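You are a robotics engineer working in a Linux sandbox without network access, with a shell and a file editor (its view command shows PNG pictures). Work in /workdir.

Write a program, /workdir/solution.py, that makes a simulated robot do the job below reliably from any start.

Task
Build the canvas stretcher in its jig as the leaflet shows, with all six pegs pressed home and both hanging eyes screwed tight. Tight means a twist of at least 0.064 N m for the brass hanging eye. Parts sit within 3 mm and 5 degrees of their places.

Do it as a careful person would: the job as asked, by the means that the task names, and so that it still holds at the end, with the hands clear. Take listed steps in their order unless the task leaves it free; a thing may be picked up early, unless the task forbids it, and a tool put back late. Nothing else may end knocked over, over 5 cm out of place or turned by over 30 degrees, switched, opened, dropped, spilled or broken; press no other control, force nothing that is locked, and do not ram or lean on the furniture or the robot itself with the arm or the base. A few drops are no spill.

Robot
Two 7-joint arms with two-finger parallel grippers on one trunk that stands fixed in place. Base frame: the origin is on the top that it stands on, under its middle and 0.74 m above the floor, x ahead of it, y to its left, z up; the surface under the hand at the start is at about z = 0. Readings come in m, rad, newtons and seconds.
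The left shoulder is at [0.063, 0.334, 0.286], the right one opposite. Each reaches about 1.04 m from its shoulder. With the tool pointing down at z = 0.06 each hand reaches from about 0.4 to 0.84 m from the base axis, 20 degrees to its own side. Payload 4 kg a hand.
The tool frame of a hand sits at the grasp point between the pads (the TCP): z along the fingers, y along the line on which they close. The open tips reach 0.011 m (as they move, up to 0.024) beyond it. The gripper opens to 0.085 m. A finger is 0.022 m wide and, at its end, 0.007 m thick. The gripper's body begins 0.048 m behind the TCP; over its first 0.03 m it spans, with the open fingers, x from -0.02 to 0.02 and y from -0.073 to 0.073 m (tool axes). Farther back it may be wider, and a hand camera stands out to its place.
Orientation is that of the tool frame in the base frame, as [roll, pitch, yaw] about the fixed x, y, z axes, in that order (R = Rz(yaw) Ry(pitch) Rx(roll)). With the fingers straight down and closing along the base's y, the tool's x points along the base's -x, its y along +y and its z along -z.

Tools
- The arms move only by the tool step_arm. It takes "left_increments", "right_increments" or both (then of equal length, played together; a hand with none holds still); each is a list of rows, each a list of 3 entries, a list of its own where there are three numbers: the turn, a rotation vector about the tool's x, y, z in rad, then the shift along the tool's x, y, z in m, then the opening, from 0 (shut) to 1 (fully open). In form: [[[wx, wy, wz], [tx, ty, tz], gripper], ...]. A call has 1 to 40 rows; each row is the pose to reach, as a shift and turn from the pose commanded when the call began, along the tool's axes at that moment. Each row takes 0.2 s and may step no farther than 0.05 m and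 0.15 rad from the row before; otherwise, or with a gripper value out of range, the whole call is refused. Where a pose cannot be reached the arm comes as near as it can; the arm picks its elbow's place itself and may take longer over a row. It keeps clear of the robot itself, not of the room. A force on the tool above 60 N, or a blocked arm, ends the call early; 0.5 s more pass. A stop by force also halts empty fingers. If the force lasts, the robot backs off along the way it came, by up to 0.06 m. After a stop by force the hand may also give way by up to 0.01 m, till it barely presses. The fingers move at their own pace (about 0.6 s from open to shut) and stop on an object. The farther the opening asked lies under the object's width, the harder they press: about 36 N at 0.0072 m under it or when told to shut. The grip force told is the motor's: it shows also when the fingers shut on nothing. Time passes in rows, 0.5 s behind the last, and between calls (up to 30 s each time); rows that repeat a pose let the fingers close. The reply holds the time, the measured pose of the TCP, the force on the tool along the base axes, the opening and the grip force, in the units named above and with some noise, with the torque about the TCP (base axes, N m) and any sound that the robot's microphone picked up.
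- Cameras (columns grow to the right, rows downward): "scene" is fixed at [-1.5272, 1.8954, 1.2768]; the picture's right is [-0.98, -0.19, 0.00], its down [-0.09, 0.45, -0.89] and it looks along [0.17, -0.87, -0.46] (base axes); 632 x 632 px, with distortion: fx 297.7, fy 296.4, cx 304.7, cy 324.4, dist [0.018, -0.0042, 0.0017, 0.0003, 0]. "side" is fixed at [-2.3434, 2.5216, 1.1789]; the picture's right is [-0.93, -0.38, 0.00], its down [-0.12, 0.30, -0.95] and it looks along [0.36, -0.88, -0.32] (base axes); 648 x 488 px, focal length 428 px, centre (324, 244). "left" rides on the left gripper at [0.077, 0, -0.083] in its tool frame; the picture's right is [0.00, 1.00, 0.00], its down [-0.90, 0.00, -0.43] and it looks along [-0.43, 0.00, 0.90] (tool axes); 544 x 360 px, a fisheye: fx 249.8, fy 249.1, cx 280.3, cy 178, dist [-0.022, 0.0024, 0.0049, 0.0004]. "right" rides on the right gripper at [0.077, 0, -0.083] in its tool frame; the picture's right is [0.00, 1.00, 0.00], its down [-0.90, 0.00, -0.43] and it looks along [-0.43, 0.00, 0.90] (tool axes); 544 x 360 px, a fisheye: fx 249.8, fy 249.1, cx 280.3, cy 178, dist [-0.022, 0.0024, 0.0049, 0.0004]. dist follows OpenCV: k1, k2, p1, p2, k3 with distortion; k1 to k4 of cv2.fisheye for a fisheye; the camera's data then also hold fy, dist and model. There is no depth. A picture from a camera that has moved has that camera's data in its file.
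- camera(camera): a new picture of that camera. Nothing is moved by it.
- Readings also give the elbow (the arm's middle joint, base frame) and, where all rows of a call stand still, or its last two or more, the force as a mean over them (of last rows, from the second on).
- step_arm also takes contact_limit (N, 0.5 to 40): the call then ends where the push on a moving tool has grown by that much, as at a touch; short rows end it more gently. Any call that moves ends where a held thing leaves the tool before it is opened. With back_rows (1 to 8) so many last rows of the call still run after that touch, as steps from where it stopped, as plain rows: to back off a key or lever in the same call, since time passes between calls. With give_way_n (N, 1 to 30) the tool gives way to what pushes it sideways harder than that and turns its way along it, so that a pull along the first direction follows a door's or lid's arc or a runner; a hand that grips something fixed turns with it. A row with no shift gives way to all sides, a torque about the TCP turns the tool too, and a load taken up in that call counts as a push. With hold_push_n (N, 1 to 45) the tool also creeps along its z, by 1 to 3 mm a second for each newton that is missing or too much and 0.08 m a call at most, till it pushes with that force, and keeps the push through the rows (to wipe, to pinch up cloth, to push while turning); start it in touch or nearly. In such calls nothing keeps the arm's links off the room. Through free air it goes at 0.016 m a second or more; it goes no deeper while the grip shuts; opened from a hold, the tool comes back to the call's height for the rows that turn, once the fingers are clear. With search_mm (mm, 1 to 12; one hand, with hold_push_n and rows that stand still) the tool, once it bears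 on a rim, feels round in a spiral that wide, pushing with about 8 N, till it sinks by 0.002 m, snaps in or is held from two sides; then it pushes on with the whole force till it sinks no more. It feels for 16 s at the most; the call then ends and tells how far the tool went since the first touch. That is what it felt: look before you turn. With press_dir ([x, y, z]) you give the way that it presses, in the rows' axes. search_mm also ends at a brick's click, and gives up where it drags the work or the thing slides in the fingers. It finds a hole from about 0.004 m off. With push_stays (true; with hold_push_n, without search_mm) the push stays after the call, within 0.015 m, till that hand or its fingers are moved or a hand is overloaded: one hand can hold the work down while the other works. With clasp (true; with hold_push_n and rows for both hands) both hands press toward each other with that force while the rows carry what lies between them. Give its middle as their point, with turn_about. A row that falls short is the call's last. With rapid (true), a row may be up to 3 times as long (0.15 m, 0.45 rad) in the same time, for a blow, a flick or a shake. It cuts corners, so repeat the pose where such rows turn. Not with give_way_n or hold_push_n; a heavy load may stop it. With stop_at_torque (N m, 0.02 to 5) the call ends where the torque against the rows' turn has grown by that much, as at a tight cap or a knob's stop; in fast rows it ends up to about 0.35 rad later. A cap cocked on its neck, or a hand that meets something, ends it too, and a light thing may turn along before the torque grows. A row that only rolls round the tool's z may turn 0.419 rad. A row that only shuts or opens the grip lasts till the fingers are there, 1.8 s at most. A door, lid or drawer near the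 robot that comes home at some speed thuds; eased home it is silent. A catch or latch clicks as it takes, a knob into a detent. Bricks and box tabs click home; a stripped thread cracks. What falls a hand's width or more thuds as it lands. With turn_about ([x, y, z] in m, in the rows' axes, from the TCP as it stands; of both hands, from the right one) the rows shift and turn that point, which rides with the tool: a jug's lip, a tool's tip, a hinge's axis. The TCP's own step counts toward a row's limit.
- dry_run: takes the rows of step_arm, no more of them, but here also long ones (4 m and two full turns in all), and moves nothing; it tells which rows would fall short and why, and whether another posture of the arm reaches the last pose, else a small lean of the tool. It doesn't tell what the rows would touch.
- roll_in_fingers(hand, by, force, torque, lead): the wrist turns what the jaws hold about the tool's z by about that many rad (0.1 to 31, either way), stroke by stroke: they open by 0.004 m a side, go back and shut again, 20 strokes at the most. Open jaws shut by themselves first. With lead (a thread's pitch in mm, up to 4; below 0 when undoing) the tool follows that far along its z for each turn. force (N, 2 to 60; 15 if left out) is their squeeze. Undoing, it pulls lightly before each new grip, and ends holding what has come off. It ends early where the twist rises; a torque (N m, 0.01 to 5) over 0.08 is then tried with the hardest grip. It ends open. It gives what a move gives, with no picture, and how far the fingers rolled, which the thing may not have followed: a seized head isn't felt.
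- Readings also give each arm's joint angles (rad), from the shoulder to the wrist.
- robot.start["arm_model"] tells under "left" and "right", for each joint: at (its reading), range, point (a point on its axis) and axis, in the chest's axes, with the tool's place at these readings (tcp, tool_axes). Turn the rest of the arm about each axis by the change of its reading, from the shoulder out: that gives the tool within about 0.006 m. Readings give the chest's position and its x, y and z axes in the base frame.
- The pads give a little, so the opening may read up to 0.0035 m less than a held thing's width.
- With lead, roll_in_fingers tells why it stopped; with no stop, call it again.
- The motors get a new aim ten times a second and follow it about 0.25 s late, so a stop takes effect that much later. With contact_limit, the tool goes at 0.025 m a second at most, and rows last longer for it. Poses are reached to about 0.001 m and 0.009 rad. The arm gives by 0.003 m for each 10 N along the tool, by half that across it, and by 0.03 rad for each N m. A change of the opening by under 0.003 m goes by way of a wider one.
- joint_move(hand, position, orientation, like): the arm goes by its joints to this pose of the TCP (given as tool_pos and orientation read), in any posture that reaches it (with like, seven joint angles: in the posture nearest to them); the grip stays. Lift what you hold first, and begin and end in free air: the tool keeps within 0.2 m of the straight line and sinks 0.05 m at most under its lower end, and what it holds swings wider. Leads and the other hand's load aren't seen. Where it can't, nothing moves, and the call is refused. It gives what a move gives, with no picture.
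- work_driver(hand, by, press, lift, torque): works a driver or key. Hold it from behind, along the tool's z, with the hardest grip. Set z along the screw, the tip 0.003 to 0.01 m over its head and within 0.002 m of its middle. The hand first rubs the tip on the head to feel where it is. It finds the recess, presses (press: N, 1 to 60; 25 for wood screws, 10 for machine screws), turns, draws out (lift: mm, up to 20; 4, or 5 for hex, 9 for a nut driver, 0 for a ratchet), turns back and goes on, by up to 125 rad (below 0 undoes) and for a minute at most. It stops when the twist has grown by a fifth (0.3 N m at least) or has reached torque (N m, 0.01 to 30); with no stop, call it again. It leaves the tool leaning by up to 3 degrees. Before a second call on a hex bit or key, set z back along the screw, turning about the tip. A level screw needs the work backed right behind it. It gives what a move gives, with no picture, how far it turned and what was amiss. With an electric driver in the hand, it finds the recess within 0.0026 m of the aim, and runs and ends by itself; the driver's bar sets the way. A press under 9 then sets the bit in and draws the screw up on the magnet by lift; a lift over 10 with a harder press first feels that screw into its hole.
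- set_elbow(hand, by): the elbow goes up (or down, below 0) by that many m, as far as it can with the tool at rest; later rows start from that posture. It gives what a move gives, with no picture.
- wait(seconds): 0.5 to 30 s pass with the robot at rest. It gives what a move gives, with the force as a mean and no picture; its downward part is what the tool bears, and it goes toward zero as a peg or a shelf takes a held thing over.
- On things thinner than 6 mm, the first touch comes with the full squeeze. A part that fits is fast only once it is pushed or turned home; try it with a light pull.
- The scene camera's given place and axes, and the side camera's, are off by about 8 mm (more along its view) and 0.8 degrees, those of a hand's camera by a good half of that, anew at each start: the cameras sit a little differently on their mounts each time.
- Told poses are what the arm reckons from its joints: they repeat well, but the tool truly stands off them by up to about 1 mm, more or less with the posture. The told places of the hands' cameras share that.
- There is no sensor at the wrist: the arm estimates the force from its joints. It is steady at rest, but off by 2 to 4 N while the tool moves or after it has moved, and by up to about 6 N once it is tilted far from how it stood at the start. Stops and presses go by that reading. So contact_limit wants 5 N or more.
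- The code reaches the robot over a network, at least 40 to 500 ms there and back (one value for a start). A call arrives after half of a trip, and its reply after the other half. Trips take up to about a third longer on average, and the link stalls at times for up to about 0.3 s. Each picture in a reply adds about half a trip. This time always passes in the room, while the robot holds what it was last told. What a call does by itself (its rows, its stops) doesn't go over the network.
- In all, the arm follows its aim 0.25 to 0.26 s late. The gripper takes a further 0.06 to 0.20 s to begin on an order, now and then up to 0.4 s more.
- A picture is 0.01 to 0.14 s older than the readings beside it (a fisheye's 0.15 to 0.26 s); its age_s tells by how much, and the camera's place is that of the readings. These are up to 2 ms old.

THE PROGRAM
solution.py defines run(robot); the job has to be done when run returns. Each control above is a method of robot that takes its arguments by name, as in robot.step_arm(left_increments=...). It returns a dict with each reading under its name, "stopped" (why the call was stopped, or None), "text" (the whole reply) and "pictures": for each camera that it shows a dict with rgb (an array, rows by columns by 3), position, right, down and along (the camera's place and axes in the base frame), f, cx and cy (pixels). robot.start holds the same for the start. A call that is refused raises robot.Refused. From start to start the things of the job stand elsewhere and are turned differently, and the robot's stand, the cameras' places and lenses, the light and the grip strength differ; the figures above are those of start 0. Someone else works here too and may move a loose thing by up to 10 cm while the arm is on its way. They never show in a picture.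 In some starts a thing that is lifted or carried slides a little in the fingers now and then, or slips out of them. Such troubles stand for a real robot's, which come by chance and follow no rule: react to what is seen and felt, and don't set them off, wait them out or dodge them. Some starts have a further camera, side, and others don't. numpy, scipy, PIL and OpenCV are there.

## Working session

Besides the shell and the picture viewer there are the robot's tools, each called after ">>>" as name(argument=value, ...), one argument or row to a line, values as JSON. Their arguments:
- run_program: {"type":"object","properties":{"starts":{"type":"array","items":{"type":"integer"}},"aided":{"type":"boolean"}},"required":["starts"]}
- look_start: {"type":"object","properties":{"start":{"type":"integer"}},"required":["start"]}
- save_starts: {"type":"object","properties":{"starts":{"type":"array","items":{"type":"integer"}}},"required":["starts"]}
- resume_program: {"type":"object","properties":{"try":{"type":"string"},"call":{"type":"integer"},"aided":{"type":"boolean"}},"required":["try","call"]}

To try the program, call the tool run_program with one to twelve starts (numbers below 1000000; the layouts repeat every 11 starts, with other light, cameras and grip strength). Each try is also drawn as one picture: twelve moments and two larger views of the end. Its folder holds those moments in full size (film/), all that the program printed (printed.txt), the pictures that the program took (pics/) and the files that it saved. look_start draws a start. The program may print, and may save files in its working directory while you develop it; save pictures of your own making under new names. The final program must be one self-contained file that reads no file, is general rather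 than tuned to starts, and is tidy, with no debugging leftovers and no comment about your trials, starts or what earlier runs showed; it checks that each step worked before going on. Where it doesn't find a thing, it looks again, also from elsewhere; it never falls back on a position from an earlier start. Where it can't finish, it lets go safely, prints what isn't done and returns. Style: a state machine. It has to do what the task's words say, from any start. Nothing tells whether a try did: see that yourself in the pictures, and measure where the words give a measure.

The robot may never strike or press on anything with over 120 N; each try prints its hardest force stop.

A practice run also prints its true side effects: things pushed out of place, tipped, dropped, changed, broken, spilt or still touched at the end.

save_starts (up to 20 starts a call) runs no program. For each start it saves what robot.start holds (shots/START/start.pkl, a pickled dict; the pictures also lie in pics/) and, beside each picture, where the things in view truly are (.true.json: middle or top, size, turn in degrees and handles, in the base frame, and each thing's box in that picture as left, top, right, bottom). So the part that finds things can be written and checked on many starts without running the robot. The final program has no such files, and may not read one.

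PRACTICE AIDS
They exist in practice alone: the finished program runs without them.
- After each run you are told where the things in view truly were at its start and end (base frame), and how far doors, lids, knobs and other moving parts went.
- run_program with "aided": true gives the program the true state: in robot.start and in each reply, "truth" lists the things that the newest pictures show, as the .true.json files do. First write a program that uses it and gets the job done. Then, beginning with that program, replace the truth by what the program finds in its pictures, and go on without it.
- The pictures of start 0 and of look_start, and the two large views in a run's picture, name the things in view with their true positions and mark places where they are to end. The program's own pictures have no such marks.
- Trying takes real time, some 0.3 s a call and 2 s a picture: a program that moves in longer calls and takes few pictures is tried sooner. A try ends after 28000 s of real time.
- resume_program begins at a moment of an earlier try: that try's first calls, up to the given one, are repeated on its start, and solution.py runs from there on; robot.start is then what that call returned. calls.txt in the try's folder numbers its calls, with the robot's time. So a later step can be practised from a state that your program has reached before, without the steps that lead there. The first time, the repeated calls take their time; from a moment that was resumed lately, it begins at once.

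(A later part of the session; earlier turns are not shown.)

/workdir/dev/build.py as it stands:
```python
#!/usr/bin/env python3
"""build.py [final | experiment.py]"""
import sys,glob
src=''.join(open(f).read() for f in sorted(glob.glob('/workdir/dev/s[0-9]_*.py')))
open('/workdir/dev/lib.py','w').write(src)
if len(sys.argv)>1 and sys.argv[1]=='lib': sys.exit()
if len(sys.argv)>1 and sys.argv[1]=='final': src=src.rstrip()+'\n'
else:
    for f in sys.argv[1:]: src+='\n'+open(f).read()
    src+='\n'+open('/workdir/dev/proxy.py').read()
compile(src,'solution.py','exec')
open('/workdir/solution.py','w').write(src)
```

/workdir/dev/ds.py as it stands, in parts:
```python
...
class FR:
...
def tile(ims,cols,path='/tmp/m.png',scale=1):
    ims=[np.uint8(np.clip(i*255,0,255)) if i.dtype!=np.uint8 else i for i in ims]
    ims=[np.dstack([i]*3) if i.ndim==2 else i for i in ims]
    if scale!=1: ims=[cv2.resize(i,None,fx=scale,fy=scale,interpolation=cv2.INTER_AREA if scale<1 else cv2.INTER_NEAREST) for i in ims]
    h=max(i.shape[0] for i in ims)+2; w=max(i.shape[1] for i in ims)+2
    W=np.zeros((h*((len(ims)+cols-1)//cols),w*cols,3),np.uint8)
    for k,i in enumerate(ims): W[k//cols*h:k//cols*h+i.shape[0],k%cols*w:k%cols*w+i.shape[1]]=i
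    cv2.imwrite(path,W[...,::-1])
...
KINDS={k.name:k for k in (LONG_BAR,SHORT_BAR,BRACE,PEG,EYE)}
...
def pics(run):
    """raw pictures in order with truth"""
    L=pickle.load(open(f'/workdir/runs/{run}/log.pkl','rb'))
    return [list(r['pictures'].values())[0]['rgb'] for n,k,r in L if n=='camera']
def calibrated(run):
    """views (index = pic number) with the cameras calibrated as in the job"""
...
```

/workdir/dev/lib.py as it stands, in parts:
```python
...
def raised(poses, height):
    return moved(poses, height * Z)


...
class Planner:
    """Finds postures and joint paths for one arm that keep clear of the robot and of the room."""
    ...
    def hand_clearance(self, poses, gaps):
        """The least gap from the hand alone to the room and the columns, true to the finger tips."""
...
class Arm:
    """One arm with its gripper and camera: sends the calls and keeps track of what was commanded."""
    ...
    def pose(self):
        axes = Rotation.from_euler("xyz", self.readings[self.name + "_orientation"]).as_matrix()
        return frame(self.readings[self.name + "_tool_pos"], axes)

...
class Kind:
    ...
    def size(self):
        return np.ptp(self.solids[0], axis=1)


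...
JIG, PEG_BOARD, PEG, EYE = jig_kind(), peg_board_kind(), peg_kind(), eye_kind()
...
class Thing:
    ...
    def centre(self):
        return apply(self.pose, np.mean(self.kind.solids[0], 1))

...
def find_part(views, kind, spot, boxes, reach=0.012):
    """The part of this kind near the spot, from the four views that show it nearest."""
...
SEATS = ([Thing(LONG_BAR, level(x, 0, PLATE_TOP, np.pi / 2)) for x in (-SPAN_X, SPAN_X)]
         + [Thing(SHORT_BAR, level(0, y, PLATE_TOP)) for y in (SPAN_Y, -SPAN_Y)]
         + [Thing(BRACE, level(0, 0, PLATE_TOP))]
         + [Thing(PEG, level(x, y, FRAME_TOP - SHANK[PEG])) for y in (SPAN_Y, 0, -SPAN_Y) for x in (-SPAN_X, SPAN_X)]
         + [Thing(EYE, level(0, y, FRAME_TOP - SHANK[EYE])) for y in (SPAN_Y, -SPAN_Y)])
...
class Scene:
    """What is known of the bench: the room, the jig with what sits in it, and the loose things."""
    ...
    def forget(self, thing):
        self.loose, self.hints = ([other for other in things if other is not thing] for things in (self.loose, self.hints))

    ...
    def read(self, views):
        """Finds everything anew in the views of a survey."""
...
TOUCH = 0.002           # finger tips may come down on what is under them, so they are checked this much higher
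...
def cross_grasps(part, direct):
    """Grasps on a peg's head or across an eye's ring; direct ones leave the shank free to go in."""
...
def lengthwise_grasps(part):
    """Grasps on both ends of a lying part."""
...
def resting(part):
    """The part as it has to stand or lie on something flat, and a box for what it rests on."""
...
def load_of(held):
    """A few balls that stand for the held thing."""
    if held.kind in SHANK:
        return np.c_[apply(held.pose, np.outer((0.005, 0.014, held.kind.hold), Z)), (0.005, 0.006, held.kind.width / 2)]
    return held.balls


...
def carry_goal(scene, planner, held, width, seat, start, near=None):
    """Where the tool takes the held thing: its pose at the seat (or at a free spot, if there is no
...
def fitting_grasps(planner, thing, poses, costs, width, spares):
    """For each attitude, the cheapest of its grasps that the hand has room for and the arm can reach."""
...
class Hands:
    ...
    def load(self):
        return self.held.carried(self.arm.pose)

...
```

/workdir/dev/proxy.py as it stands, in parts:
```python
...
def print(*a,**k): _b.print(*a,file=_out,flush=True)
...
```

```bash
cd /workdir; dev/show 018_start19 | awk '/#265 /{c++} c>=1' | sed -n 1,48p | cut -c1-170; dev/py - <<'E'
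import pickle
L=pickle.load(open('/workdir/runs/018_start19/log.pkl','rb'))
print(len(L))
for i,(n,k,r) in enumerate(L):
    if n=='camera' and r.get('truth') and i>=30:
        s=[(t['name'].split()[0],[round(c*1e3) for c in t['centre']],t.get('tilt')) for t in r['truth'] if 'centre' in t and ('bar' in t['name'] or 'brace' in t['name'] or ('wooden' in t['name'] and t['centre'][1]>-0.25))]
        if 38<=i<=48: print(i,s)
E
```

```text
  #265 step_arm r  t 439.7 [0.2034, -0.0578, 0.116] F [1.7, -0.8, -3.4] gap 0.0 24.8
press: the peg's head stands 3 mm off its home
!! TROUBLE the peg's head stands 3 mm off its home
== recover t 439.7 call 265 right seat 7
== press t 439.7 call 265 right seat 7
  #266 joint_move r  t 440.6 [0.2033, -0.0597, 0.1111] F [0.3, 1.2, 0.3] gap 0.0 24.9
  #268 camera r pic 43
    part_in
    fit peg q0.96 [204.2 -59.1  36.1] yaw1.2 tilt0.2 | err [-0.8 -0.1 -0.9] true yaw -177 tilt 1 moved [0.6 0.6 0.8]
    hole_in
    fit brace q0.96 [302.7 -58.8  26.6] yaw-0.5 tilt0.0 | err [-0.3  0.2 -2.4] true yaw 0 tilt 2 moved [0.5 1.  0.6]
  #269 step_arm r  t 443.0 [0.2044, -0.0582, 0.0869] F [0.4, 1.6, 0.1] gap 0.0 24.7
  #270 step_arm r CL t 445.4 [0.2045, -0.0578, 0.0748] F [-1.4, 0.0, 1.1] gap 0.0 25.0
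     >> stopped in row 9 (right hand): the force on the tool changed by as much as was asked; the commanded pose now lies on the row's line, as far along as the tool got
    touch_down ends 3.5 above, off [0.3 0.2]
  #271 step_arm r {'hold_push_n': 25} t 447.8 [0.2044, -0.0577, 0.0742] F [-3.1, -3.5, 23.9] gap 0.0 21.4
  #272 step_arm r  t 449.0 [0.2041, -0.0583, 0.116] F [-0.3, 1.1, -2.0] gap 0.0 25.7
press: the peg's head stands 3 mm off its home
!! TROUBLE the peg's head stands 3 mm off its home
== recover t 449.0 call 272 right seat 7
== press t 449.0 call 272 right seat 7
  #273 joint_move r  t 449.9 [0.2032, -0.0597, 0.1109] F [-0.9, 0.2, -0.2] gap 0.0 25.1
  #275 camera r pic 44
    part_in
    fit peg q0.95 [204.  -58.9  36.3] yaw0.8 tilt0.1 | err [-1.   0.1 -0.7] true yaw -177 tilt 1 moved [0.4 0.8 1. ]
    hole_in
    fit brace q1.00 [302.4 -58.5  26.6] yaw-0.6 tilt0.0 | err [-0.6  0.5 -2.4] true yaw 0 tilt 2 moved [0.3 1.3 0.6]
  #276 step_arm r  t 452.1 [0.2038, -0.058, 0.087] F [-0.4, 1.9, 0.2] gap 0.0 25.3
  #277 step_arm r CL t 454.6 [0.2038, -0.0572, 0.0747] F [-0.5, 0.1, 0.4] gap 0.0 24.8
     >> stopped in row 9 (right hand): the force on the tool changed by as much as was asked; the commanded pose now lies on the row's line, as far along as the tool got
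    touch_down ends 3.4 above, off [-0.1  0.2]
  #278 step_arm r {'hold_push_n': 25} t 457.0 [0.2036, -0.0569, 0.0743] F [-2.6, -5.8, 26.5] gap 0.0 20.7
  #279 step_arm r  t 458.2 [0.2041, -0.0578, 0.1163] F [-0.4, 1.0, -1.1] gap 0.0 25.4
press: the peg's head stands 3 mm off its home
!! TROUBLE the peg's head stands 3 mm off its home
== recover t 458.2 call 279 right seat 7
== press t 458.2 call 279 right seat 7
  #280 joint_move r  t 459.0 [0.2035, -0.0591, 0.1114] F [-0.5, 0.3, -0.3] gap 0.0 25.3
  #282 camera r pic 45
    part_in
    fit peg q0.95 [204.1 -58.7  36.7] yaw0.5 tilt0.2 | err [-0.9  0.3 -0.3] true yaw -177 tilt 2 moved [0.4 0.9 1.5]
    hole_in
    fit brace q0.96 [302.7 -58.2  26.6] yaw-0.7 tilt0.0 | err [-0.3  0.8 -2.4] true yaw 0 tilt 2 moved [0.6 1.6 0.6]
  #283 step_arm r  t 461.3 [0.2045, -0.0574, 0.0874] F [-0.8, 0.7, 1.8] gap 0.0 24.6
  #284 step_arm r CL t 463.8 [0.2042, -0.0569, 0.0747] F [0.4, -0.3, 2.0] gap 0.0 25.1
     >> stopped in row 9 (right hand): the force on the tool changed by as much as was asked; the commanded pose now lies on the row's line, as far along as the tool got
    touch_down ends 3.4 above, off [ 0. -0.]
  #285 step_arm r {'hold_push_n': 25} t 466.2 [0.2039, -0.0566, 0.0743] F [-2.1, -3.3, 25.3] gap 0.0 21.2
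471
39 [('long', [361, 314, 15], 0), ('long', [309, 234, 15], 0), ('narrow', [306, 170, 15], 0), ('short', [303, -288, 15], 0), ('short', [303, -350, 15], 0), ('bar', [309, 234, 3], 0)]
42 [('long', [361, 314, 15], 0), ('long', [309, 234, 15], 0), ('narrow', [306, 170, 15], 0), ('short', [303, -288, 15], 0), ('short', [303, -350, 15], 0), ('bar', [309, 234, 3], 0)]
47 [('long', [361, 314, 15], 0), ('long', [309, 234, 15], 0), ('narrow', [306, 170, 15], 0), ('short', [303, -288, 15], 0), ('short', [303, -350, 15], 0), ('bar', [309, 234, 3], 0)]
```

```bash
cd /workdir; cat dev/proxy.py; dev/py - <<'E'
import pickle
L=pickle.load(open('/workdir/runs/018_start19/log.pkl','rb'))
p=-1
for i,(n,k,r) in enumerate(L):
    if n=='camera':
        p+=1
        s=[(t['name'].split()[0],[round(c*1e3) for c in t['centre']],t.get('yaw'),t.get('tilt')) for t in r['truth'] if 'centre' in t and 'yaw' in t and ('bar' in t['name'] or 'brace' in t['name'] or 'jig' in t['name'] or ('wooden' in t['name'] and t['centre'][1]>-0.25))]
        if 40<=p<=44: print(p,i,s)
E
```

```text
# ---- development harness (not part of the final program)
import pickle as _pickle, time as _time, traceback as _tb, builtins as _b
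_out=open('out.txt','w'); _t0=_time.time()
def print(*a,**k): _b.print(*a,file=_out,flush=True)
class _Proxy:
    def __init__(s,r):
        s._r=r; s.start=r.start; s.Refused=r.Refused; s._log=[('start',{},dict(r.start))]; s._n=0; s._st=dict(r.start)
    def __getattr__(s,name):
        def f(**k):
            s._n+=1
            try: r=getattr(s._r,name)(**k)
            except s.Refused as e:
                print('  #%d'%s._n,name,'REFUSED',e); raise
            rr=dict(r)
            if name=='camera' and '_T' in globals(): _T[:]=r.get('truth') or []; _ALL.append(list(_T))
            if 'left_tool_pos' in r: s._st={a:b for a,b in r.items() if a not in('pictures','text','truth')}
            else: rr['state']=s._st
            s._log.append((name,k,rr))
            h=k.get('hand') or k.get('camera') or ('left' if 'left_increments' in k else 'right' if 'right_increments' in k else getattr(s,'_h','right'))
            s._h=h
            opts={a:round(b,3) if isinstance(b,float) else b for a,b in k.items() if a not in('hand','left_increments','right_increments','like','position','orientation')}
            if name=='wait': pass
            elif 'left_tool_pos' in r:
                print('  #%d'%s._n,name,h[0],opts or '','t',r['time_s'],r[h+'_tool_pos'],'F',r[h+'_ft_force'],'M',r[h+'_moment'],'gap',r[h+'_finger_gap'],r[h+'_grip_force'])
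            else: print('  #%d'%s._n,name,h[0],'pic %d'%(sum(n=='camera' for n,_,_ in s._log)-1) if name=='camera' else '')
            known=('time_s','left_','right_','chest','left joints allow','right joints allow','taken','every row')
            for l in r['text'].split('\n'):
                if not l.startswith(known): print('     >>',l[:230])
            return r
        return f
_run=run
def run(robot):
    p=_Proxy(robot)
    try: _run(p)
    except Exception:
        print(_tb.format_exc()); _b.print(_tb.format_exc()[-600:])
    finally:
        if '_JOB' in globals() and _JOB: _b.print('done %d/13 t=%d'%(len(_JOB[0].scene.done),p._st['time_s']),'; '.join(_TROUBLES)[:400])
        for n,k,r in p._log:
            if n=='start': r['pictures']={a:b for a,b in r['pictures'].items() if a in('left','right')}
        _pickle.dump(p._log,open('log.pkl','wb')); print('real time',round(_time.time()-_t0),'cpu',round(_time.process_time()))
40 239 [('long', [402, -60, 26], -90.0, 0), ('long', [205, -60, 26], -90.0, 0), ('narrow', [303, -60, 26], 0.0, 0), ('short', [303, -197, 26], 0.0, 0), ('short', [303, 77, 26], 180.0, 0), ('bar', [309, 234, 3], -93.0, 0), ('stretcher', [303, -60, 13], -90.0, 0)]
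41 249 [('long', [402, -60, 26], -90.0, 0), ('long', [205, -60, 26], -90.0, 0), ('narrow', [303, -60, 26], 0.0, 0), ('short', [303, -197, 26], 0.0, 0), ('short', [303, 77, 26], 180.0, 0), ('wooden', [205, 77, 33], 45.0, 0), ('wooden', [402, 77, 33], -83.0, 0), ('wooden', [205, -59, 70], -179.0, 0), ('stretcher', [303, -60, 13], -90.0, 0), ('bar', [309, 234, 3], -93.0, 0)]
42 261 [('long', [402, -60, 27], -90.0, 2), ('long', [204, -59, 30], -90.0, 2), ('narrow', [303, -59, 29], 0.0, 1), ('short', [303, -196, 27], -1.0, 0), ('short', [303, 77, 31], 180.0, 2), ('wooden', [205, 78, 41], 44.0, 2), ('wooden', [402, 77, 34], -83.0, 2), ('wooden', [204, -58, 44], -177.0, 2), ('stretcher', [303, -60, 13], -90.0, 0), ('bar', [309, 234, 3], -93.0, 0)]
43 268 [('long', [402, -60, 28], -90.0, 2), ('long', [205, -59, 30], -90.0, 2), ('narrow', [303, -59, 29], 0.0, 2), ('short', [303, -196, 27], -1.0, 0), ('short', [303, 77, 31], 180.0, 2), ('wooden', [205, 77, 40], 44.0, 2), ('wooden', [402, 76, 35], -83.0, 2), ('wooden', [205, -59, 37], -177.0, 1), ('stretcher', [303, -60, 13], -90.0, 0), ('bar', [309, 234, 3], -93.0, 0)]
44 275 [('long', [402, -60, 28], -90.0, 1), ('long', [205, -59, 30], -90.0, 2), ('narrow', [303, -59, 29], 0.0, 2), ('short', [303, -196, 27], -1.0, 0), ('short', [303, 77, 31], 180.0, 2), ('wooden', [205, 78, 40], 44.0, 2), ('wooden', [402, 76, 36], -83.0, 2), ('wooden', [205, -59, 37], -177.0, 1), ('stretcher', [303, -60, 13], -90.0, 0), ('bar', [309, 234, 3], -93.0, 0)]
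```

```bash
cd /workdir; dev/show 018_start14 | awk '/== examine/{c++} c>=1' | grep -E "^==|!!|grasp|examined|touch_down|seen |filled" | cut -c1-150 | sed -n 1,190p | awk 'NR>28'
```

```text
    touch_down ends -1.4 above, off [0.5 0. ]
== insert t 454.1 call 238 right seat 7
    touch_down ends -6.4 above, off [ 0.2 -0. ]
== press t 467.3 call 246 right seat 7
    touch_down ends 6.5 above, off [1.  0.6]
== examine t 479.7 call 254 right seat 12
    examined peg q0.88 [ 519.3 -153.4   15.2] yaw-0.7 tilt0.3 | err [ 1.3 -0.4  1.2] true yaw 75 tilt 0
== plan t 489.7 call 260 right seat 12
    grasp cost 0.9 lean 0 gap 30 width 16 pad 0.0,7.0 seat 8
== pick t 489.7 call 260 right seat 8
!! TROUBLE the peg is no longer where it was
== recover t 500.9 call 264 right seat 8
== examine t 502.4 call 265 right seat 12
    examined peg q0.82 [ 465.8 -456.9   21.1] yaw1.1 tilt1.1 | err [-0.2 -0.9  1.1] true yaw -63 tilt 0
== plan t 513.9 call 271 right seat 12
    grasp cost 1.5 lean 0 gap 30 width 16 pad -4.5,7.0 seat 8
== pick t 513.9 call 271 right seat 8
    touch_down ends 5.0 above, off [-0.1  0.4]
    touch_down ends -1.3 above, off [0.3 0.6]
== insert t 535.0 call 280 right seat 8
    touch_down ends -6.6 above, off [0.2 0.1]
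== press t 546.0 call 287 right seat 8
    touch_down ends 5.7 above, off [0.8 0.3]
== examine t 558.5 call 295 right seat 12
    examined peg q0.86 [ 334.7 -598.1   16.5] yaw4.2 tilt5.3 | err [-0.3 -1.1  2.5] true yaw -145 tilt 0
== plan t 568.4 call 301 right seat 12
    grasp cost 1.4 lean 15 gap 30 width 16 pad 4.5,7.0 seat 9
== pick t 568.4 call 301 right seat 9
    touch_down ends 5.4 above, off [0.4 0.1]
    touch_down ends -1.0 above, off [ 0.1 -0. ]
== insert t 587.1 call 311 right seat 9
    touch_down ends -9.0 above, off [1.  0.4]
== press t 598.9 call 318 right seat 9
    touch_down ends 5.6 above, off [0.3 0.1]
== examine t 611.9 call 326 right seat 12
!! TROUBLE the peg is not where it was seen
== recover t 623.5 call 332 right seat 12
== examine t 625.5 call 333 right seat 12
!! TROUBLE the peg is not where it was seen
== recover t 640.8 call 340 left seat 12
== examine t 642.9 call 341 left seat 12
!! TROUBLE the peg is not where it was seen
== recover t 666.3 call 350 right seat 12
== examine t 668.7 call 351 right seat 12
!! TROUBLE the peg is not where it was seen
== recover t 679.6 call 357 right seat 12
!! TROUBLE no peg is to be seen
== recover t 681.9 call 358 right seat 12
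== survey t 681.9 call 358 right seat 12
    seen jig q0.84 [352.4 -60.    9.2] yaw0.0 tilt0.0 | err [-0.6  0.  -3.8] true yaw -90 tilt 0
    seen peg board q0.99 [ 343.  -450.7   13.2] yaw-0.1 tilt0.0 | err [-10.  -65.7   0.2] true yaw -90 tilt 0
    seen peg q0.91 [520.4 -98.7   8.8] yaw-2.7 tilt87.9 | err [0.4 0.3 0.8] true yaw -2 tilt 90
    seen eye q0.91 [ 489.2 -497.     5.7] yaw-98.6 tilt66.9 | err [ 0.2 -1.  -0.3] true yaw -95 tilt 75
    seen eye q0.82 [ 216.8 -478.3    6. ] yaw8.1 tilt91.6 | err [ 0.8 -0.3  1. ] true yaw -167 tilt 85
    seen peg q0.37 [  85.3 -549.8    0.6] yaw146.8 tilt62.3 | err [-168.7 -353.8  -32.4] true yaw -40 tilt 0
    seen eye q0.51 [427.5  45.   34.9] yaw-162.6 tilt100.2 | err [-61.5 541.   28.9] true yaw -95 tilt 75
    seen eye q0.47 [432.1 -91.6  33.3] yaw17.3 tilt98.1 | err [-56.9 404.4  27.3] true yaw -95 tilt 75
    filled [0, 1, 2, 3, 4, 5, 6, 7, 8, 9] done [5, 3, 1, 6, 7, 0, 8, 9, 4, 2]
== examine t 772.3 call 401 left seat 12
    examined peg q0.92 [520.8 -99.2   9.4] yaw-2.3 tilt91.5 | err [ 0.8 -0.2  1.4] true yaw -2 tilt 90
== plan t 800.0 call 408 right seat 12
    grasp cost 4.2 lean 30 gap 30 width 16 pad 1.5,4.0 seat 10
== pick t 800.0 call 408 right seat 10
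    touch_down ends 4.5 above, off [0.1 0.4]
    touch_down ends -0.3 above, off [ 0.6 -0.8]
== insert t 818.4 call 418 right seat 10
    touch_down ends -9.0 above, off [-0.3  0.1]
== press t 835.4 call 429 right seat 10
    touch_down ends 5.8 above, off [ 1.1 -0.1]
== examine t 850.9 call 438 right seat 12
    examined eye q0.86 [ 489.9 -496.9    7.6] yaw-95.9 tilt76.5 | err [ 0.9 -0.9  1.6] true yaw -95 tilt 75
== plan t 864.6 call 444 right seat 12
    grasp cost 3.0 lean 15 gap 36 width 22 pad 6.0,2.0 seat None
== pick t 864.6 call 444 right seat None
    touch_down ends 5.0 above, off [-0.4  0.6]
    touch_down ends 1.2 above, off [0.  0.2]
== set_down t 883.9 call 454 right seat None
    touch_down ends 3.1 above, off [0.5 0.8]
== examine t 895.0 call 458 right seat 12
    examined eye q0.86 [ 215.5 -478.     4. ] yaw12.6 tilt82.3 | err [-0.5 -0.  -1. ] true yaw -167 tilt 86
== plan t 909.4 call 465 right seat 12
!! TROUBLE no hand gets at the eye
== recover t 914.9 call 466 left seat 12
== examine t 914.9 call 466 left seat 12
    examined eye q0.91 [ 447.5 -604.9    3.5] yaw-119.8 tilt94.5 | err [-0.5 -1.9 -0.5] true yaw -119 tilt 97
== plan t 929.1 call 473 right seat 12
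    grasp cost 2.8 lean 0 gap 36 width 22 pad 6.0,4.0 seat 11
== pick t 929.1 call 473 right seat 11
    touch_down ends 5.0 above, off [ 0.1 -0.5]
    touch_down ends 0.4 above, off [-0.  -0.9]
== right_eye t 951.1 call 483 right seat 11
== insert t 965.6 call 488 right seat 11
    touch_down ends -0.1 above, off [ 0.1 -0.3]
    touch_down ends 0.0 above, off [ 0.4 -0.4]
    touch_down ends -0.3 above, off [-0.3  0.5]
    touch_down ends -0.5 above, off [ 0.1 -0.1]
    touch_down ends -0.6 above, off [ 0.5 -0.1]
    touch_down ends -0.5 above, off [-0.5 -0.1]
    touch_down ends -0.2 above, off [ 0.6 -0.2]
    touch_down ends -0.4 above, off [-0.2 -0. ]
    touch_down ends -0.2 above, off [0.2 0.1]
    touch_down ends -1.6 above, off [-0.3  0.5]
    touch_down ends -0.2 above, off [ 0.3 -0.2]
    touch_down ends -0.3 above, off [-0.1 -0.2]
    touch_down ends -0.2 above, off [-0.3 -0.2]
    touch_down ends -0.3 above, off [0.2 0.1]
    touch_down ends -0.2 above, off [-0.1  0.4]
    touch_down ends -0.4 above, off [-0.  -0.3]
    touch_down ends -1.2 above, off [0.1 0.5]
    touch_down ends -0.2 above, off [-0.  -0.3]
    touch_down ends -0.4 above, off [-0.1 -0.3]
!! TROUBLE the eye does not go into its hole
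== recover t 1078.4 call 577 right seat 11
== set_down t 1079.4 call 578 right seat 11
!! TROUBLE the eye cannot be set down as it is held
== recover t 1079.4 call 578 right seat 11
== set_down t 1079.4 call 578 right seat 11
!! TROUBLE the eye cannot be set down as it is held
== recover t 1079.4 call 578 right seat 11
== set_down t 1079.4 call 578 right seat 11
!! TROUBLE the eye cannot be set down as it is held
== recover t 1079.4 call 578 right seat 11
== set_down t 1079.4 call 578 right seat 11
!! TROUBLE the eye cannot be set down as it is held
== recover t 1079.4 call 578 right seat 11
== set_down t 1079.4 call 578 right seat 11
!! TROUBLE the eye cannot be set down as it is held
== recover t 1079.4 call 578 right seat 11
== set_down t 1079.4 call 578 right seat 11
!! TROUBLE the eye cannot be set down as it is held
== recover t 1079.4 call 578 right seat 11
== set_down t 1079.4 call 578 right seat 11
!! TROUBLE the eye cannot be set down as it is held
== recover t 1079.4 call 578 right seat 11
== set_down t 1079.4 call 578 right seat 11
!! TROUBLE the eye cannot be set down as it is held
== recover t 1079.4 call 578 right seat 11
== set_down t 1079.4 call 578 right seat 11
!! TROUBLE the eye cannot be set down as it is held
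== recover t 1079.4 call 578 right seat 11
== set_down t 1079.4 call 578 right seat 11
!! TROUBLE the eye cannot be set down as it is held
== recover t 1079.4 call 578 right seat 11
== set_down t 1079.4 call 578 right seat 11
!! TROUBLE the eye cannot be set down as it is held
== recover t 1079.4 call 578 right seat 11
== set_down t 1079.4 call 578 right seat 11
!! TROUBLE the eye cannot be set down as it is held
== recover t 1079.4 call 578 right seat 11
== set_down t 1079.4 call 578 right seat 11
!! TROUBLE the eye cannot be set down as it is held
== recover t 1079.4 call 578 right seat 11
== set_down t 1079.4 call 578 right seat 11
!! TROUBLE the eye cannot be set down as it is held
== recover t 1079.4 call 578 right seat 11
== set_down t 1079.4 call 578 right seat 11
!! TROUBLE the eye cannot be set down as it is held
== recover t 1079.4 call 578 right seat 11
== set_down t 1079.4 call 578 right seat 11
!! TROUBLE the eye cannot be set down as it is held
== recover t 1079.4 call 578 right seat 11
== set_down t 1079.4 call 578 right seat 11
```

```bash
cd /workdir; dev/show 018_start14 | awk '/== pick t 929/{c++} c>=1' | grep -vE "^  #(49[3-9]|5[0-9][0-9]) step|stopped in row|touch_down ends -0" | sed -n 1,62p | cut -c1-170
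```

```text
== pick t 929.1 call 473 right seat 11
  #474 step_arm r  t 931.7 [0.4509, -0.6007, 0.0957] F [-0.3, -0.5, 2.9] gap 0.0355 0.1
  #475 joint_move r  t 937.9 [0.446, -0.6035, 0.0731] F [0.0, -0.2, 1.6] gap 0.0355 0.1
  #477 camera r pic 89
    seen_again
    fit eye q0.93 [ 447.5 -604.9    4.2] yaw-119.3 tilt96.9 | err [-0.5 -1.9  0.2] true yaw -119 tilt 97 moved [ 0.1  0.  -0. ]
  #478 step_arm r  t 941.7 [0.4458, -0.6041, 0.0536] F [0.9, -0.1, 2.8] gap 0.0355 0.1
  #479 step_arm r CL t 945.1 [0.4459, -0.6045, 0.028] F [0.2, -0.5, 2.5] gap 0.0355 0.2
    touch_down ends 5.0 above, off [ 0.1 -0.5]
  #480 step_arm r  t 946.3 [0.4459, -0.6045, 0.0282] F [0.5, 0.0, 2.4] gap 0.0355 0.1
  #481 step_arm r CL t 948.3 [0.4458, -0.6049, 0.0234] F [1.2, 0.1, 3.6] gap 0.0355 0.0
    touch_down ends 0.4 above, off [-0.  -0.9]
  #482 step_arm r  t 949.7 [0.4459, -0.6048, 0.0243] F [1.2, 0.1, 5.5] gap 0.0218 24.9
  #483 step_arm r  t 951.1 [0.4458, -0.6047, 0.0734] F [0.8, 0.2, 1.7] gap 0.0218 24.7
== right_eye t 951.1 call 483 right seat 11
  #484 joint_move r  t 954.3 [0.4166, -0.2912, 0.0868] F [1.5, -0.4, 3.2] gap 0.0218 24.5
  #485 joint_move r  t 957.6 [0.3933, -0.0403, 0.0837] F [1.4, 0.0, 3.4] gap 0.0218 24.9
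    regard
  #487 camera r pic 90
    fit eye q0.92 [393.8 -26.8  68.6] yaw-179.7 tilt47.5 | err [ 0.8 -0.8 -1.4] true yaw -177 tilt 50 moved [ 0.3 -0.  -0.5]
    fit eye q0.91 [393.8 -27.1  69.1] yaw-179.6 tilt51.3 | err [ 0.8 -1.1 -0.9] true yaw -177 tilt 50 moved [ 0.3  1.1 -2.4]
    fit eye q0.90 [393.8 -26.5  68.9] yaw-179.7 tilt42.7 | err [ 0.8 -0.5 -1.1] true yaw -177 tilt 50 moved [ 0.2 -1.9  1.5]
    follow
    fit jig q0.85 [353.1 -60.9   9.9] yaw-0.0 tilt0.0 | err [ 0.1 -0.9 -3.1] true yaw -90 tilt 0 moved [-0.7 -1.3  1.4]
  #488 step_arm r {'contact_limit': 20} t 965.6 [0.3924, -0.0487, 0.1056] F [0.3, -0.8, 1.5] gap 0.0215 24.4
== insert t 965.6 call 488 right seat 11
  #489 joint_move r  t 967.2 [0.3553, 0.0696, 0.1047] F [-0.3, -0.9, 2.6] gap 0.0215 24.9
    regard
  #491 camera r pic 91
    fit eye q0.79 [354.4  74.9  76. ] yaw20.4 tilt8.4 | err [ 1.4 -1.1  1. ] true yaw -153 tilt 13 moved [ 0.9 -0.3 -0.1]
    fit eye q0.75 [354.2  74.5  76.2] yaw20.6 tilt10.6 | err [ 1.2 -1.5  1.2] true yaw -153 tilt 13 moved [-0.2  1.9 -0.4]
    fit eye q0.71 [353.9  76.1  76.6] yaw20.3 tilt3.4 | err [0.9 0.1 1.6] true yaw -153 tilt 13 moved [ 1.4 -1.6  0. ]
    hole_in
    fit short bar q0.95 [354.2  76.1  26.3] yaw-0.2 tilt0.0 | err [ 1.2 -0.9  0.3] true yaw 180 tilt 0 moved [1.1 0.5 0.3]
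  #492 step_arm r  t 970.6 [0.3564, 0.0668, 0.0861] F [0.6, -0.7, 1.9] gap 0.0215 24.9
    touch_down ends 0.0 above, off [ 0.4 -0.4]
    regard
  #515 camera r pic 92
    fit eye q0.76 [352.7  75.1  76.2] yaw20.5 tilt1.1 | err [ 0.7 -0.9  0.2] true yaw -155 tilt 11 moved [ 0.1  0.1 -0.1]
    fit eye q0.74 [352.5  75.2  77.3] yaw20.7 tilt3.1 | err [ 0.5 -0.8  1.3] true yaw -155 tilt 11 moved [-1.1  2.8  0.5]
    fit eye q0.76 [352.5  75.8  77. ] yaw20.2 tilt1.8 | err [ 0.5 -0.2  1. ] true yaw -155 tilt 11 moved [ 0.7 -1.8  0.2]
    hole_in
    fit short bar q0.97 [354.1  76.1  26.3] yaw-0.2 tilt0.0 | err [ 1.1 -0.9  0.3] true yaw 180 tilt 0 moved [1.  0.5 0.3]
    touch_down ends -1.6 above, off [-0.3  0.5]
    regard
  #547 camera r pic 93
    fit eye q0.77 [352.3  77.   75.8] yaw21.0 tilt0.8 | err [ 1.3 -1.   0.8] true yaw -155 tilt 11 moved [ 0.2  0.1 -0. ]
    fit eye q0.75 [352.   77.1  77.1] yaw21.2 tilt1.9 | err [ 1.  -0.9  2.1] true yaw -155 tilt 11 moved [-1.   2.8  0.7]
    fit eye q0.75 [352.1  77.6  76.5] yaw20.7 tilt2.6 | err [ 1.1 -0.4  1.5] true yaw -155 tilt 11 moved [ 0.9 -1.8  0.2]
    hole_in
    fit short bar q1.00 [354.4  76.3  26.3] yaw-0.2 tilt0.0 | err [ 1.4 -0.7  0.3] true yaw 180 tilt 0 moved [1.3 0.7 0.3]
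    touch_down ends -1.2 above, off [0.1 0.5]
insert: the eye does not go into its hole
!! TROUBLE the eye does not go into its hole
== recover t 1078.4 call 577 right seat 11
== set_down t 1079.4 call 578 right seat 11
set_down: the eye cannot be set down as it is held
!! TROUBLE the eye cannot be set down as it is held
== recover t 1079.4 call 578 right seat 11
== set_down t 1079.4 call 578 right seat 11
set_down: the eye cannot be set down as it is held
!! TROUBLE the eye cannot be set down as it is held
```

```bash
cd /workdir; dev/py - <<'E'
from ds import *
P=pics('018_start14')
tile([P[i][120:330,190:380] for i in (89,90,91,92)],4,scale=2)
E
```

```text
(no output)
```

View /tmp/m.png

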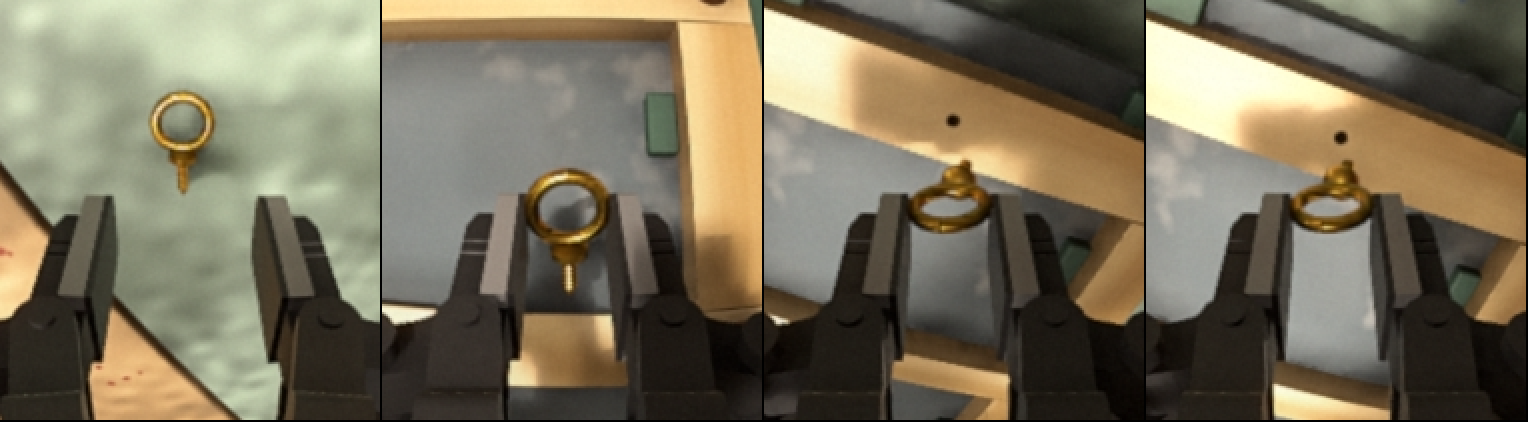

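```bash
cd /workdir; dev/show 018_start21 | awk '/== examine/{c++} c>=1' | grep -E "^==|!!|grasp|examined|touch_down|seen |filled" | cut -c1-150 | sed -n 1,110p | awk 'NR>18 && NR<82'
```

```text
== insert t 343.1 call 208 right seat 6
    touch_down ends -8.5 above, off [ 0.2 -0.1]
== press t 358.4 call 216 right seat 6
    touch_down ends 4.9 above, off [-0.6  0.3]
== examine t 371.4 call 225 right seat 12
!! TROUBLE the peg is not where it was seen
== recover t 380.8 call 231 right seat 12
== examine t 382.2 call 232 right seat 12
    examined peg q0.94 [ 535.2 -405.2   14.6] yaw0.1 tilt0.7 | err [-0.8  0.8  0.6] true yaw 33 tilt 0
== plan t 390.1 call 239 right seat 12
    grasp cost 1.6 lean 0 gap 30 width 16 pad 4.5,7.0 seat 7
== pick t 390.1 call 239 right seat 7
    touch_down ends 4.5 above, off [-0.1  0.1]
    touch_down ends -0.7 above, off [-0.5 -0.2]
== insert t 409.4 call 250 right seat 7
    touch_down ends -9.1 above, off [ 0.3 -0.1]
== press t 419.9 call 258 right seat 7
    touch_down ends 5.1 above, off [-0.1  0.3]
== examine t 430.4 call 266 right seat 12
    examined peg q0.92 [  75.7 -239.9   14.3] yaw-0.1 tilt3.5 | err [-0.3  0.1  0.3] true yaw 25 tilt 0
== plan t 451.4 call 275 right seat 12
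    grasp cost 2.9 lean 45 gap 30 width 16 pad -3.0,7.0 seat 8
== pick t 451.4 call 275 right seat 8
    touch_down ends 4.9 above, off [-0.1  0. ]
    touch_down ends -0.5 above, off [0.1 0.1]
== insert t 477.9 call 288 right seat 8
    touch_down ends -9.4 above, off [0.4 0. ]
== press t 488.6 call 296 right seat 8
    touch_down ends 4.8 above, off [ 0.8 -0.5]
== examine t 500.3 call 304 right seat 12
    examined peg q0.96 [ 146.6 -287.9   14.4] yaw-0.3 tilt2.3 | err [-0.4  0.1  0.4] true yaw 126 tilt 0
== plan t 509.9 call 311 right seat 12
    grasp cost 2.3 lean 45 gap 30 width 16 pad -3.0,7.0 seat 9
== pick t 509.9 call 311 right seat 9
    touch_down ends 5.0 above, off [-0. -0.]
    touch_down ends -1.3 above, off [-0.3 -0.3]
== insert t 528.1 call 321 right seat 9
!! TROUBLE the frame is no longer where it was
== recover t 530.8 call 324 right seat 9
== set_down t 531.8 call 325 right seat 9
!! TROUBLE the peg cannot be set down as it is held
== recover t 531.8 call 325 right seat 9
== set_down t 531.8 call 325 right seat 9
!! TROUBLE the peg cannot be set down as it is held
== recover t 531.8 call 325 right seat 9
== set_down t 531.8 call 325 right seat 9
!! TROUBLE the peg cannot be set down as it is held
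== recover t 531.8 call 325 right seat 9
== set_down t 531.8 call 325 right seat 9
!! TROUBLE the peg cannot be set down as it is held
== recover t 531.8 call 325 right seat 9
== set_down t 531.8 call 325 right seat 9
!! TROUBLE the peg cannot be set down as it is held
== recover t 531.8 call 325 right seat 9
== set_down t 531.8 call 325 right seat 9
!! TROUBLE the peg cannot be set down as it is held
== recover t 531.8 call 325 right seat 9
== set_down t 531.8 call 325 right seat 9
!! TROUBLE the peg cannot be set down as it is held
== recover t 531.8 call 325 right seat 9
== set_down t 531.8 call 325 right seat 9
!! TROUBLE the peg cannot be set down as it is held
== recover t 531.8 call 325 right seat 9
```

```bash
cd /workdir; dev/show 018_start21 | awk '/== insert t 528/{c++} c>=1' | sed -n 1,14p | cut -c1-170; dev/show 018_start17 | awk '/== examine/{c++} c>=1' | sed -n 1,48p | cut -c1-190; dev/py - <<'E'
from ds import *
import re
t=open('/workdir/runs/018_start21/out.txt').read()
n=int(re.findall(r'pic (\d+)',t)[-1]); print(n)
P=pics('018_start21'); Q=pics('018_start17')
tile([P[n],Q[30],Q[31]],3)
E
```

```text
== insert t 528.1 call 321 right seat 9
  #322 joint_move r  t 529.7 [0.2109, -0.1928, 0.092] F [-0.2, -1.9, -0.3] gap 0.0156 43.0
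    regard
  #324 camera r pic 53
    fit peg q0.96 [ 203.  -198.7   71.6] yaw20.1 tilt1.1 | err [-0.   0.3 -0.4] true yaw 145 tilt 1 moved [-0.2 -0.3  0. ]
    fit peg q0.90 [ 204.5 -197.6   71.9] yaw19.7 tilt13.4 | err [ 1.5  1.4 -0.1] true yaw 145 tilt 1 moved [-1.  -0.8 -0.1]
    fit peg q0.93 [ 200.5 -200.4   72.1] yaw19.2 tilt19.5 | err [-2.5 -1.4  0.1] true yaw 145 tilt 1 moved [-0.4 -0.4  0. ]
    hole_in
    fit short bar q0.36 [ 302.  -196.9   26. ] yaw-0.3 tilt0.0 | err [-0.  -0.9  0. ] true yaw 0 tilt 0 moved [0.3 1.9 0. ]
insert: the frame is no longer where it was
!! TROUBLE the frame is no longer where it was
== recover t 530.8 call 324 right seat 9
  #325 step_arm r  t 531.8 [0.211, -0.1935, 0.1098] F [-0.7, -1.2, -0.8] gap 0.0156 42.4
== set_down t 531.8 call 325 right seat 9
== examine t 279.2 call 156 left seat 12
  #157 joint_move l  t 282.6 [0.2702, 0.4183, 0.2471] F [0.9, -0.1, 0.6] gap 0.0352 0.0
  #158 joint_move l  t 284.4 [0.2494, 0.5502, 0.1999] F [0.9, -0.4, 1.0] gap 0.0352 0.2
  #159 joint_move r  t 286.2 [0.3442, -0.5273, 0.0951] F [-1.8, -0.9, -2.1] gap 0.0431 0.0
  #161 camera r pic 28
  #162 joint_move r  t 294.8 [0.3471, -0.5372, 0.0954] F [-0.1, 1.4, -1.4] gap 0.0431 0.1
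  #164 camera r pic 29
    follow
    fit peg board q1.00 [ 342.8 -449.8   13.3] yaw-0.0 tilt0.0 | err [-10.2 -64.8   0.3] true yaw -90 tilt 0 moved [0.  0.4 0.3]
    examined peg q0.96 [ 328.2 -537.     8.9] yaw2.6 tilt89.1 | err [ 0.2 -0.   0.9] true yaw -177 tilt 90
== plan t 295.9 call 164 right seat 12
    grasp cost 4.4 lean 45 gap 30 width 16 pad 4.5,4.0 seat 5
== pick t 295.9 call 164 right seat 5
  #165 step_arm r  t 298.0 [0.3472, -0.5371, 0.0954] F [-0.3, -0.1, -2.4] gap 0.0304 0.1
  #166 joint_move r  t 300.8 [0.3292, -0.5559, 0.0766] F [-1.3, -1.3, -4.2] gap 0.0304 0.0
  #168 camera r pic 30
    seen_again
    fit peg q0.62 [ 328.3 -533.1    9. ] yaw1.5 tilt89.1 | err [0.3 3.9 1. ] true yaw -177 tilt 90 moved [0.1 3.9 0.1]
  #169 step_arm r  t 303.2 [0.3286, -0.5517, 0.0567] F [0.3, -3.1, -2.0] gap 0.0304 0.2
  #170 step_arm r CL t 306.4 [0.3286, -0.5521, 0.0314] F [0.3, -2.8, -1.7] gap 0.0304 0.0
    touch_down ends 5.0 above, off [-0.2 -0. ]
  #171 step_arm r  t 307.3 [0.3285, -0.552, 0.0315] F [0.8, -2.7, -2.2] gap 0.0304 0.0
  #172 step_arm r CL t 308.5 [0.3285, -0.5517, 0.0253] F [-0.9, -3.4, -2.2] gap 0.0304 0.1
    touch_down ends -1.1 above, off [-0.3  0.4]
  #173 step_arm r  t 309.7 [0.3285, -0.5517, 0.0253] F [-1.4, -4.0, -2.8] gap 0.0161 19.2
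  #174 step_arm r  t 310.9 [0.3283, -0.552, 0.0757] F [-0.6, -3.2, -4.9] gap 0.0161 19.9
== insert t 310.9 call 174 right seat 5
  #175 joint_move r  t 319.8 [0.2759, 0.0041, 0.0957] F [-2.4, -1.2, -2.4] gap 0.0161 20.1
  #176 joint_move r  t 321.4 [0.2695, 0.0734, 0.0897] F [-4.0, -1.4, -2.1] gap 0.0161 20.0
    regard
  #178 camera r pic 31
    fit peg q0.93 [252.9  76.1  71.3] yaw-100.1 tilt0.2 | err [-1.1 -0.9 -3.7] true yaw 79 tilt 1 moved [-1.  -0.4  0.1]
    fit peg q0.90 [254.7  75.7  71.7] yaw-100.2 tilt14.5 | err [ 0.7 -1.3 -3.3] true yaw 79 tilt 1 moved [-1.9 -0.2  0. ]
    fit peg q0.93 [249.8  76.7  71.9] yaw-100.2 tilt20.4 | err [-4.2 -0.3 -3.1] true yaw 79 tilt 1 moved [-1.4 -0.2  0.2]
    hole_in
    fit short bar q0.18 [352.   76.3  26. ] yaw-0.1 tilt0.0 | err [-0.  -0.7  0. ] true yaw 180 tilt 0 moved [-0.5 -0.2  0. ]
insert: the frame is no longer where it was
!! TROUBLE the frame is no longer where it was
== recover t 322.5 call 178 right seat 5
  #179 step_arm r  t 323.8 [0.2697, 0.0731, 0.11] F [-3.4, 0.5, -3.4] gap 0.0161 20.1
== set_down t 323.8 call 179 right seat 5
  #180 joint_move REFUSED it found no way there; nothing moved
set_down: joint_move was refused: it found no way there; nothing moved
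!! TROUBLE joint_move was refused: it found no way there; nothing moved
== recover t 323.8 call 180 right seat 5
== set_down t 323.8 call 180 right seat 5
  #181 joint_move REFUSED it found no way there; nothing moved
set_down: joint_move was refused: it found no way there; nothing moved
53
```

View /tmp/m.png

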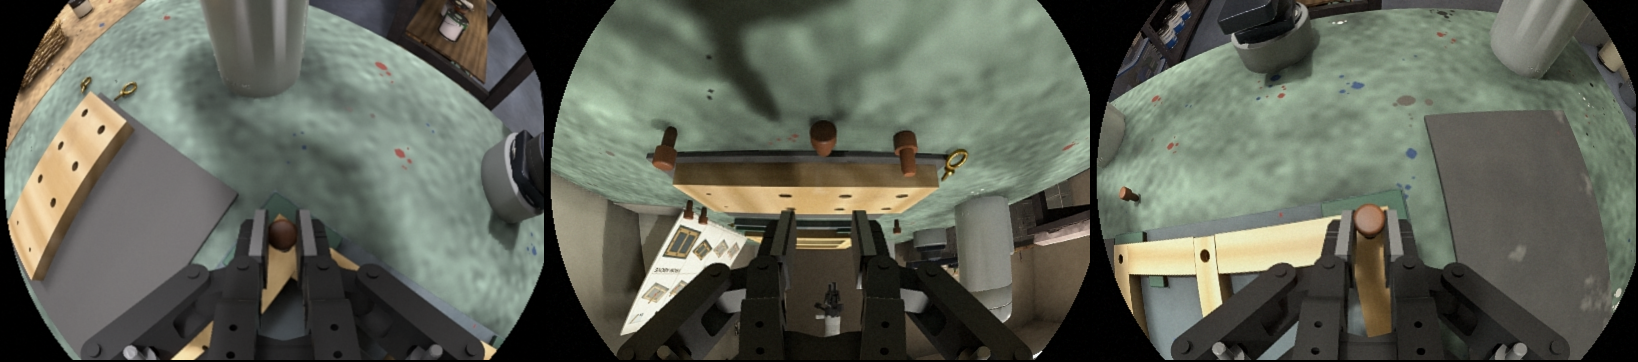

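```bash
cd /workdir; dev/show 018_start14 | awk '/== examine t 850/{c++} c>=1' | grep -E "pic|==" | head -12; dev/py - <<'E'
from ds import *
P=pics('018_start14')
tile([P[i][90:270,180:380] for i in (82,83,85,86)],4,scale=2)
L=pickle.load(open('/workdir/runs/018_start17/log.pkl','rb'))
print(L[179][0],L[179][2]['right_joint angles']); 
E
grep -n "REFUSED" -r runs/*/out.txt | cut -d: -f1 | sort | uniq -c
```

```text
== examine t 850.9 call 438 right seat 12
  #441 camera r pic 82
  #444 camera r pic 83
== plan t 864.6 call 444 right seat 12
== pick t 864.6 call 444 right seat None
  #448 camera r pic 84
== set_down t 883.9 call 454 right seat None
== examine t 895.0 call 458 right seat 12
  #461 camera r pic 85
  #465 camera r pic 86
== plan t 909.4 call 465 right seat 12
== recover t 914.9 call 466 left seat 12
step_arm [0.616, 0.908, -0.164, 1.431, -0.483, 1.34, 2.449]
     29 runs/018_start17/out.txt
```

View /tmp/m.png

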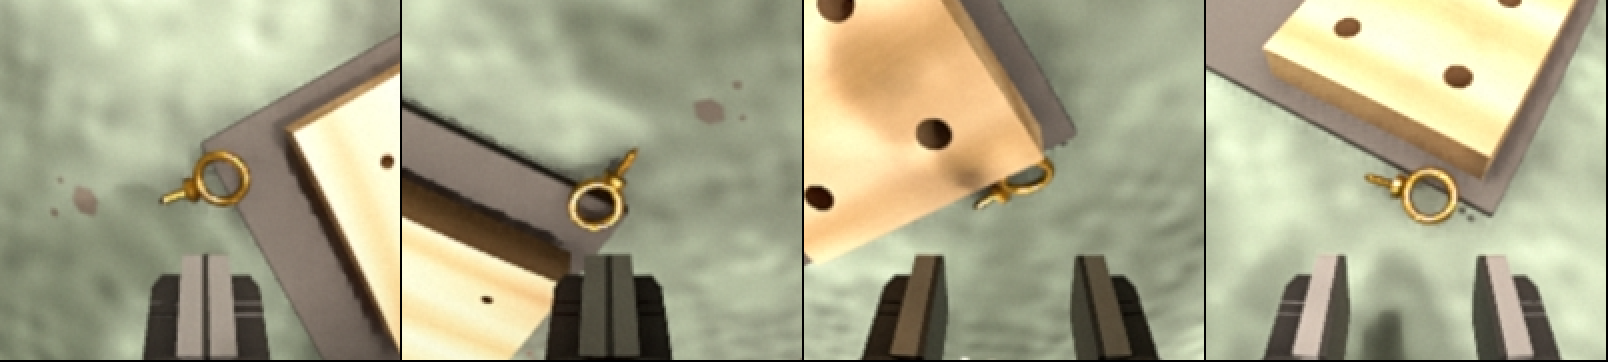

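```bash
cd /workdir; cat >> dev/ds.py <<'E'
def state_scene(run,call):
    S=pickle.load(open(f'/workdir/runs/{run}/states.pkl','rb')); d=S[call]; K={**KINDS,'jig':JIG,'peg board':PEG_BOARD}
    sc=Scene(); t=lambda x: x and Thing(K[x[0]],x[1],x[2])
    sc.leaflet=d['leaflet']; sc.jig=t(d['jig']); sc.board=t(d['board']); sc.loose=[t(x) for x in d['loose']]; sc.hints=[t(x) for x in d['hints']]
    sc.filled={SEATS[i]:t(x) or SEATS[i] for i,x in d['filled'].items()}; sc.done={SEATS[i] for i in d['done']}
    return sc
def arms_at(run,call):
    L=pickle.load(open(f'/workdir/runs/{run}/log.pkl','rb')); st=L[0][2]; rd=dict(st)
    for n,k,r in L[1:call+1]: rd.update(r.get('state',r))
    return {h:Arm(FR(st),h,rd) for h in('left','right')}
E
dev/py - <<'E'
from ds import *
run='018_start14'
sc=state_scene(run,458); A=arms_at(run,465); V,_=calibrated(run)
part=[t for t in sc.loose if t.centre[0]<0.3][0]
seen=find_part([V[85],V[86]],EYE,part.centre,sc.boxes(part),0.02); sc.forget(part); sc.loose.append(seen)
print(seen.pose.round(3), sc.board.pose.round(3))
th,floor=resting(seen); print(th.pose.round(3),floor.half,floor.pose[:3,3])
boxes=sc.boxes(seen)
pl=Planner(A['right'],A['left'],boxes+[floor],0.036)
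for name,(poses,costs),w,sp in (('cross',cross_grasps(th,False),EYE.width,(0.014,0.008)),('len',lengthwise_grasps(th),EYE.size[2],(0.012,0.007))):
    u=np.isfinite(costs); print(name,u.sum())
    for s in sp:
        room=pl.hand_clearance(raised(poses[u],TOUCH),(w,w+s)); print(s,(room>0.0012).sum(),room.max())
    G=fitting_grasps(pl,th,poses,costs,w,sp); print(len(G))
    for g in G:
        print(g.cost,carry_goal(sc,Planner(A['right'],A['left'],boxes,g.width,load_of(g.held)),g.held,g.width,None,th.centre,g.posture) is not None)
E
```

```text
[[ 0.931 -0.322  0.175  0.212]
 [ 0.205  0.062 -0.977 -0.459]
 [ 0.304  0.945  0.123  0.002]
 [ 0.     0.     0.     1.   ]] [[ 1.     0.003  0.     0.344]
 [-0.003  1.     0.    -0.451]
 [ 0.     0.     1.     0.   ]
 [ 0.     0.     0.     1.   ]]
[[ 0.931 -0.322  0.175  0.212]
 [ 0.205  0.062 -0.977 -0.459]
 [ 0.304  0.945  0.123  0.003]
 [ 0.     0.     0.     1.   ]] [0.05  0.05  0.005] [ 0.21553003 -0.47804247 -0.005     ]
cross 4758
0.014 0 0.00040990256305413475
0.008 2 0.0014176711277841952
0
len 1330
0.012 10 0.0029377254626046716
0.007 10 0.003012147282456773
0
```

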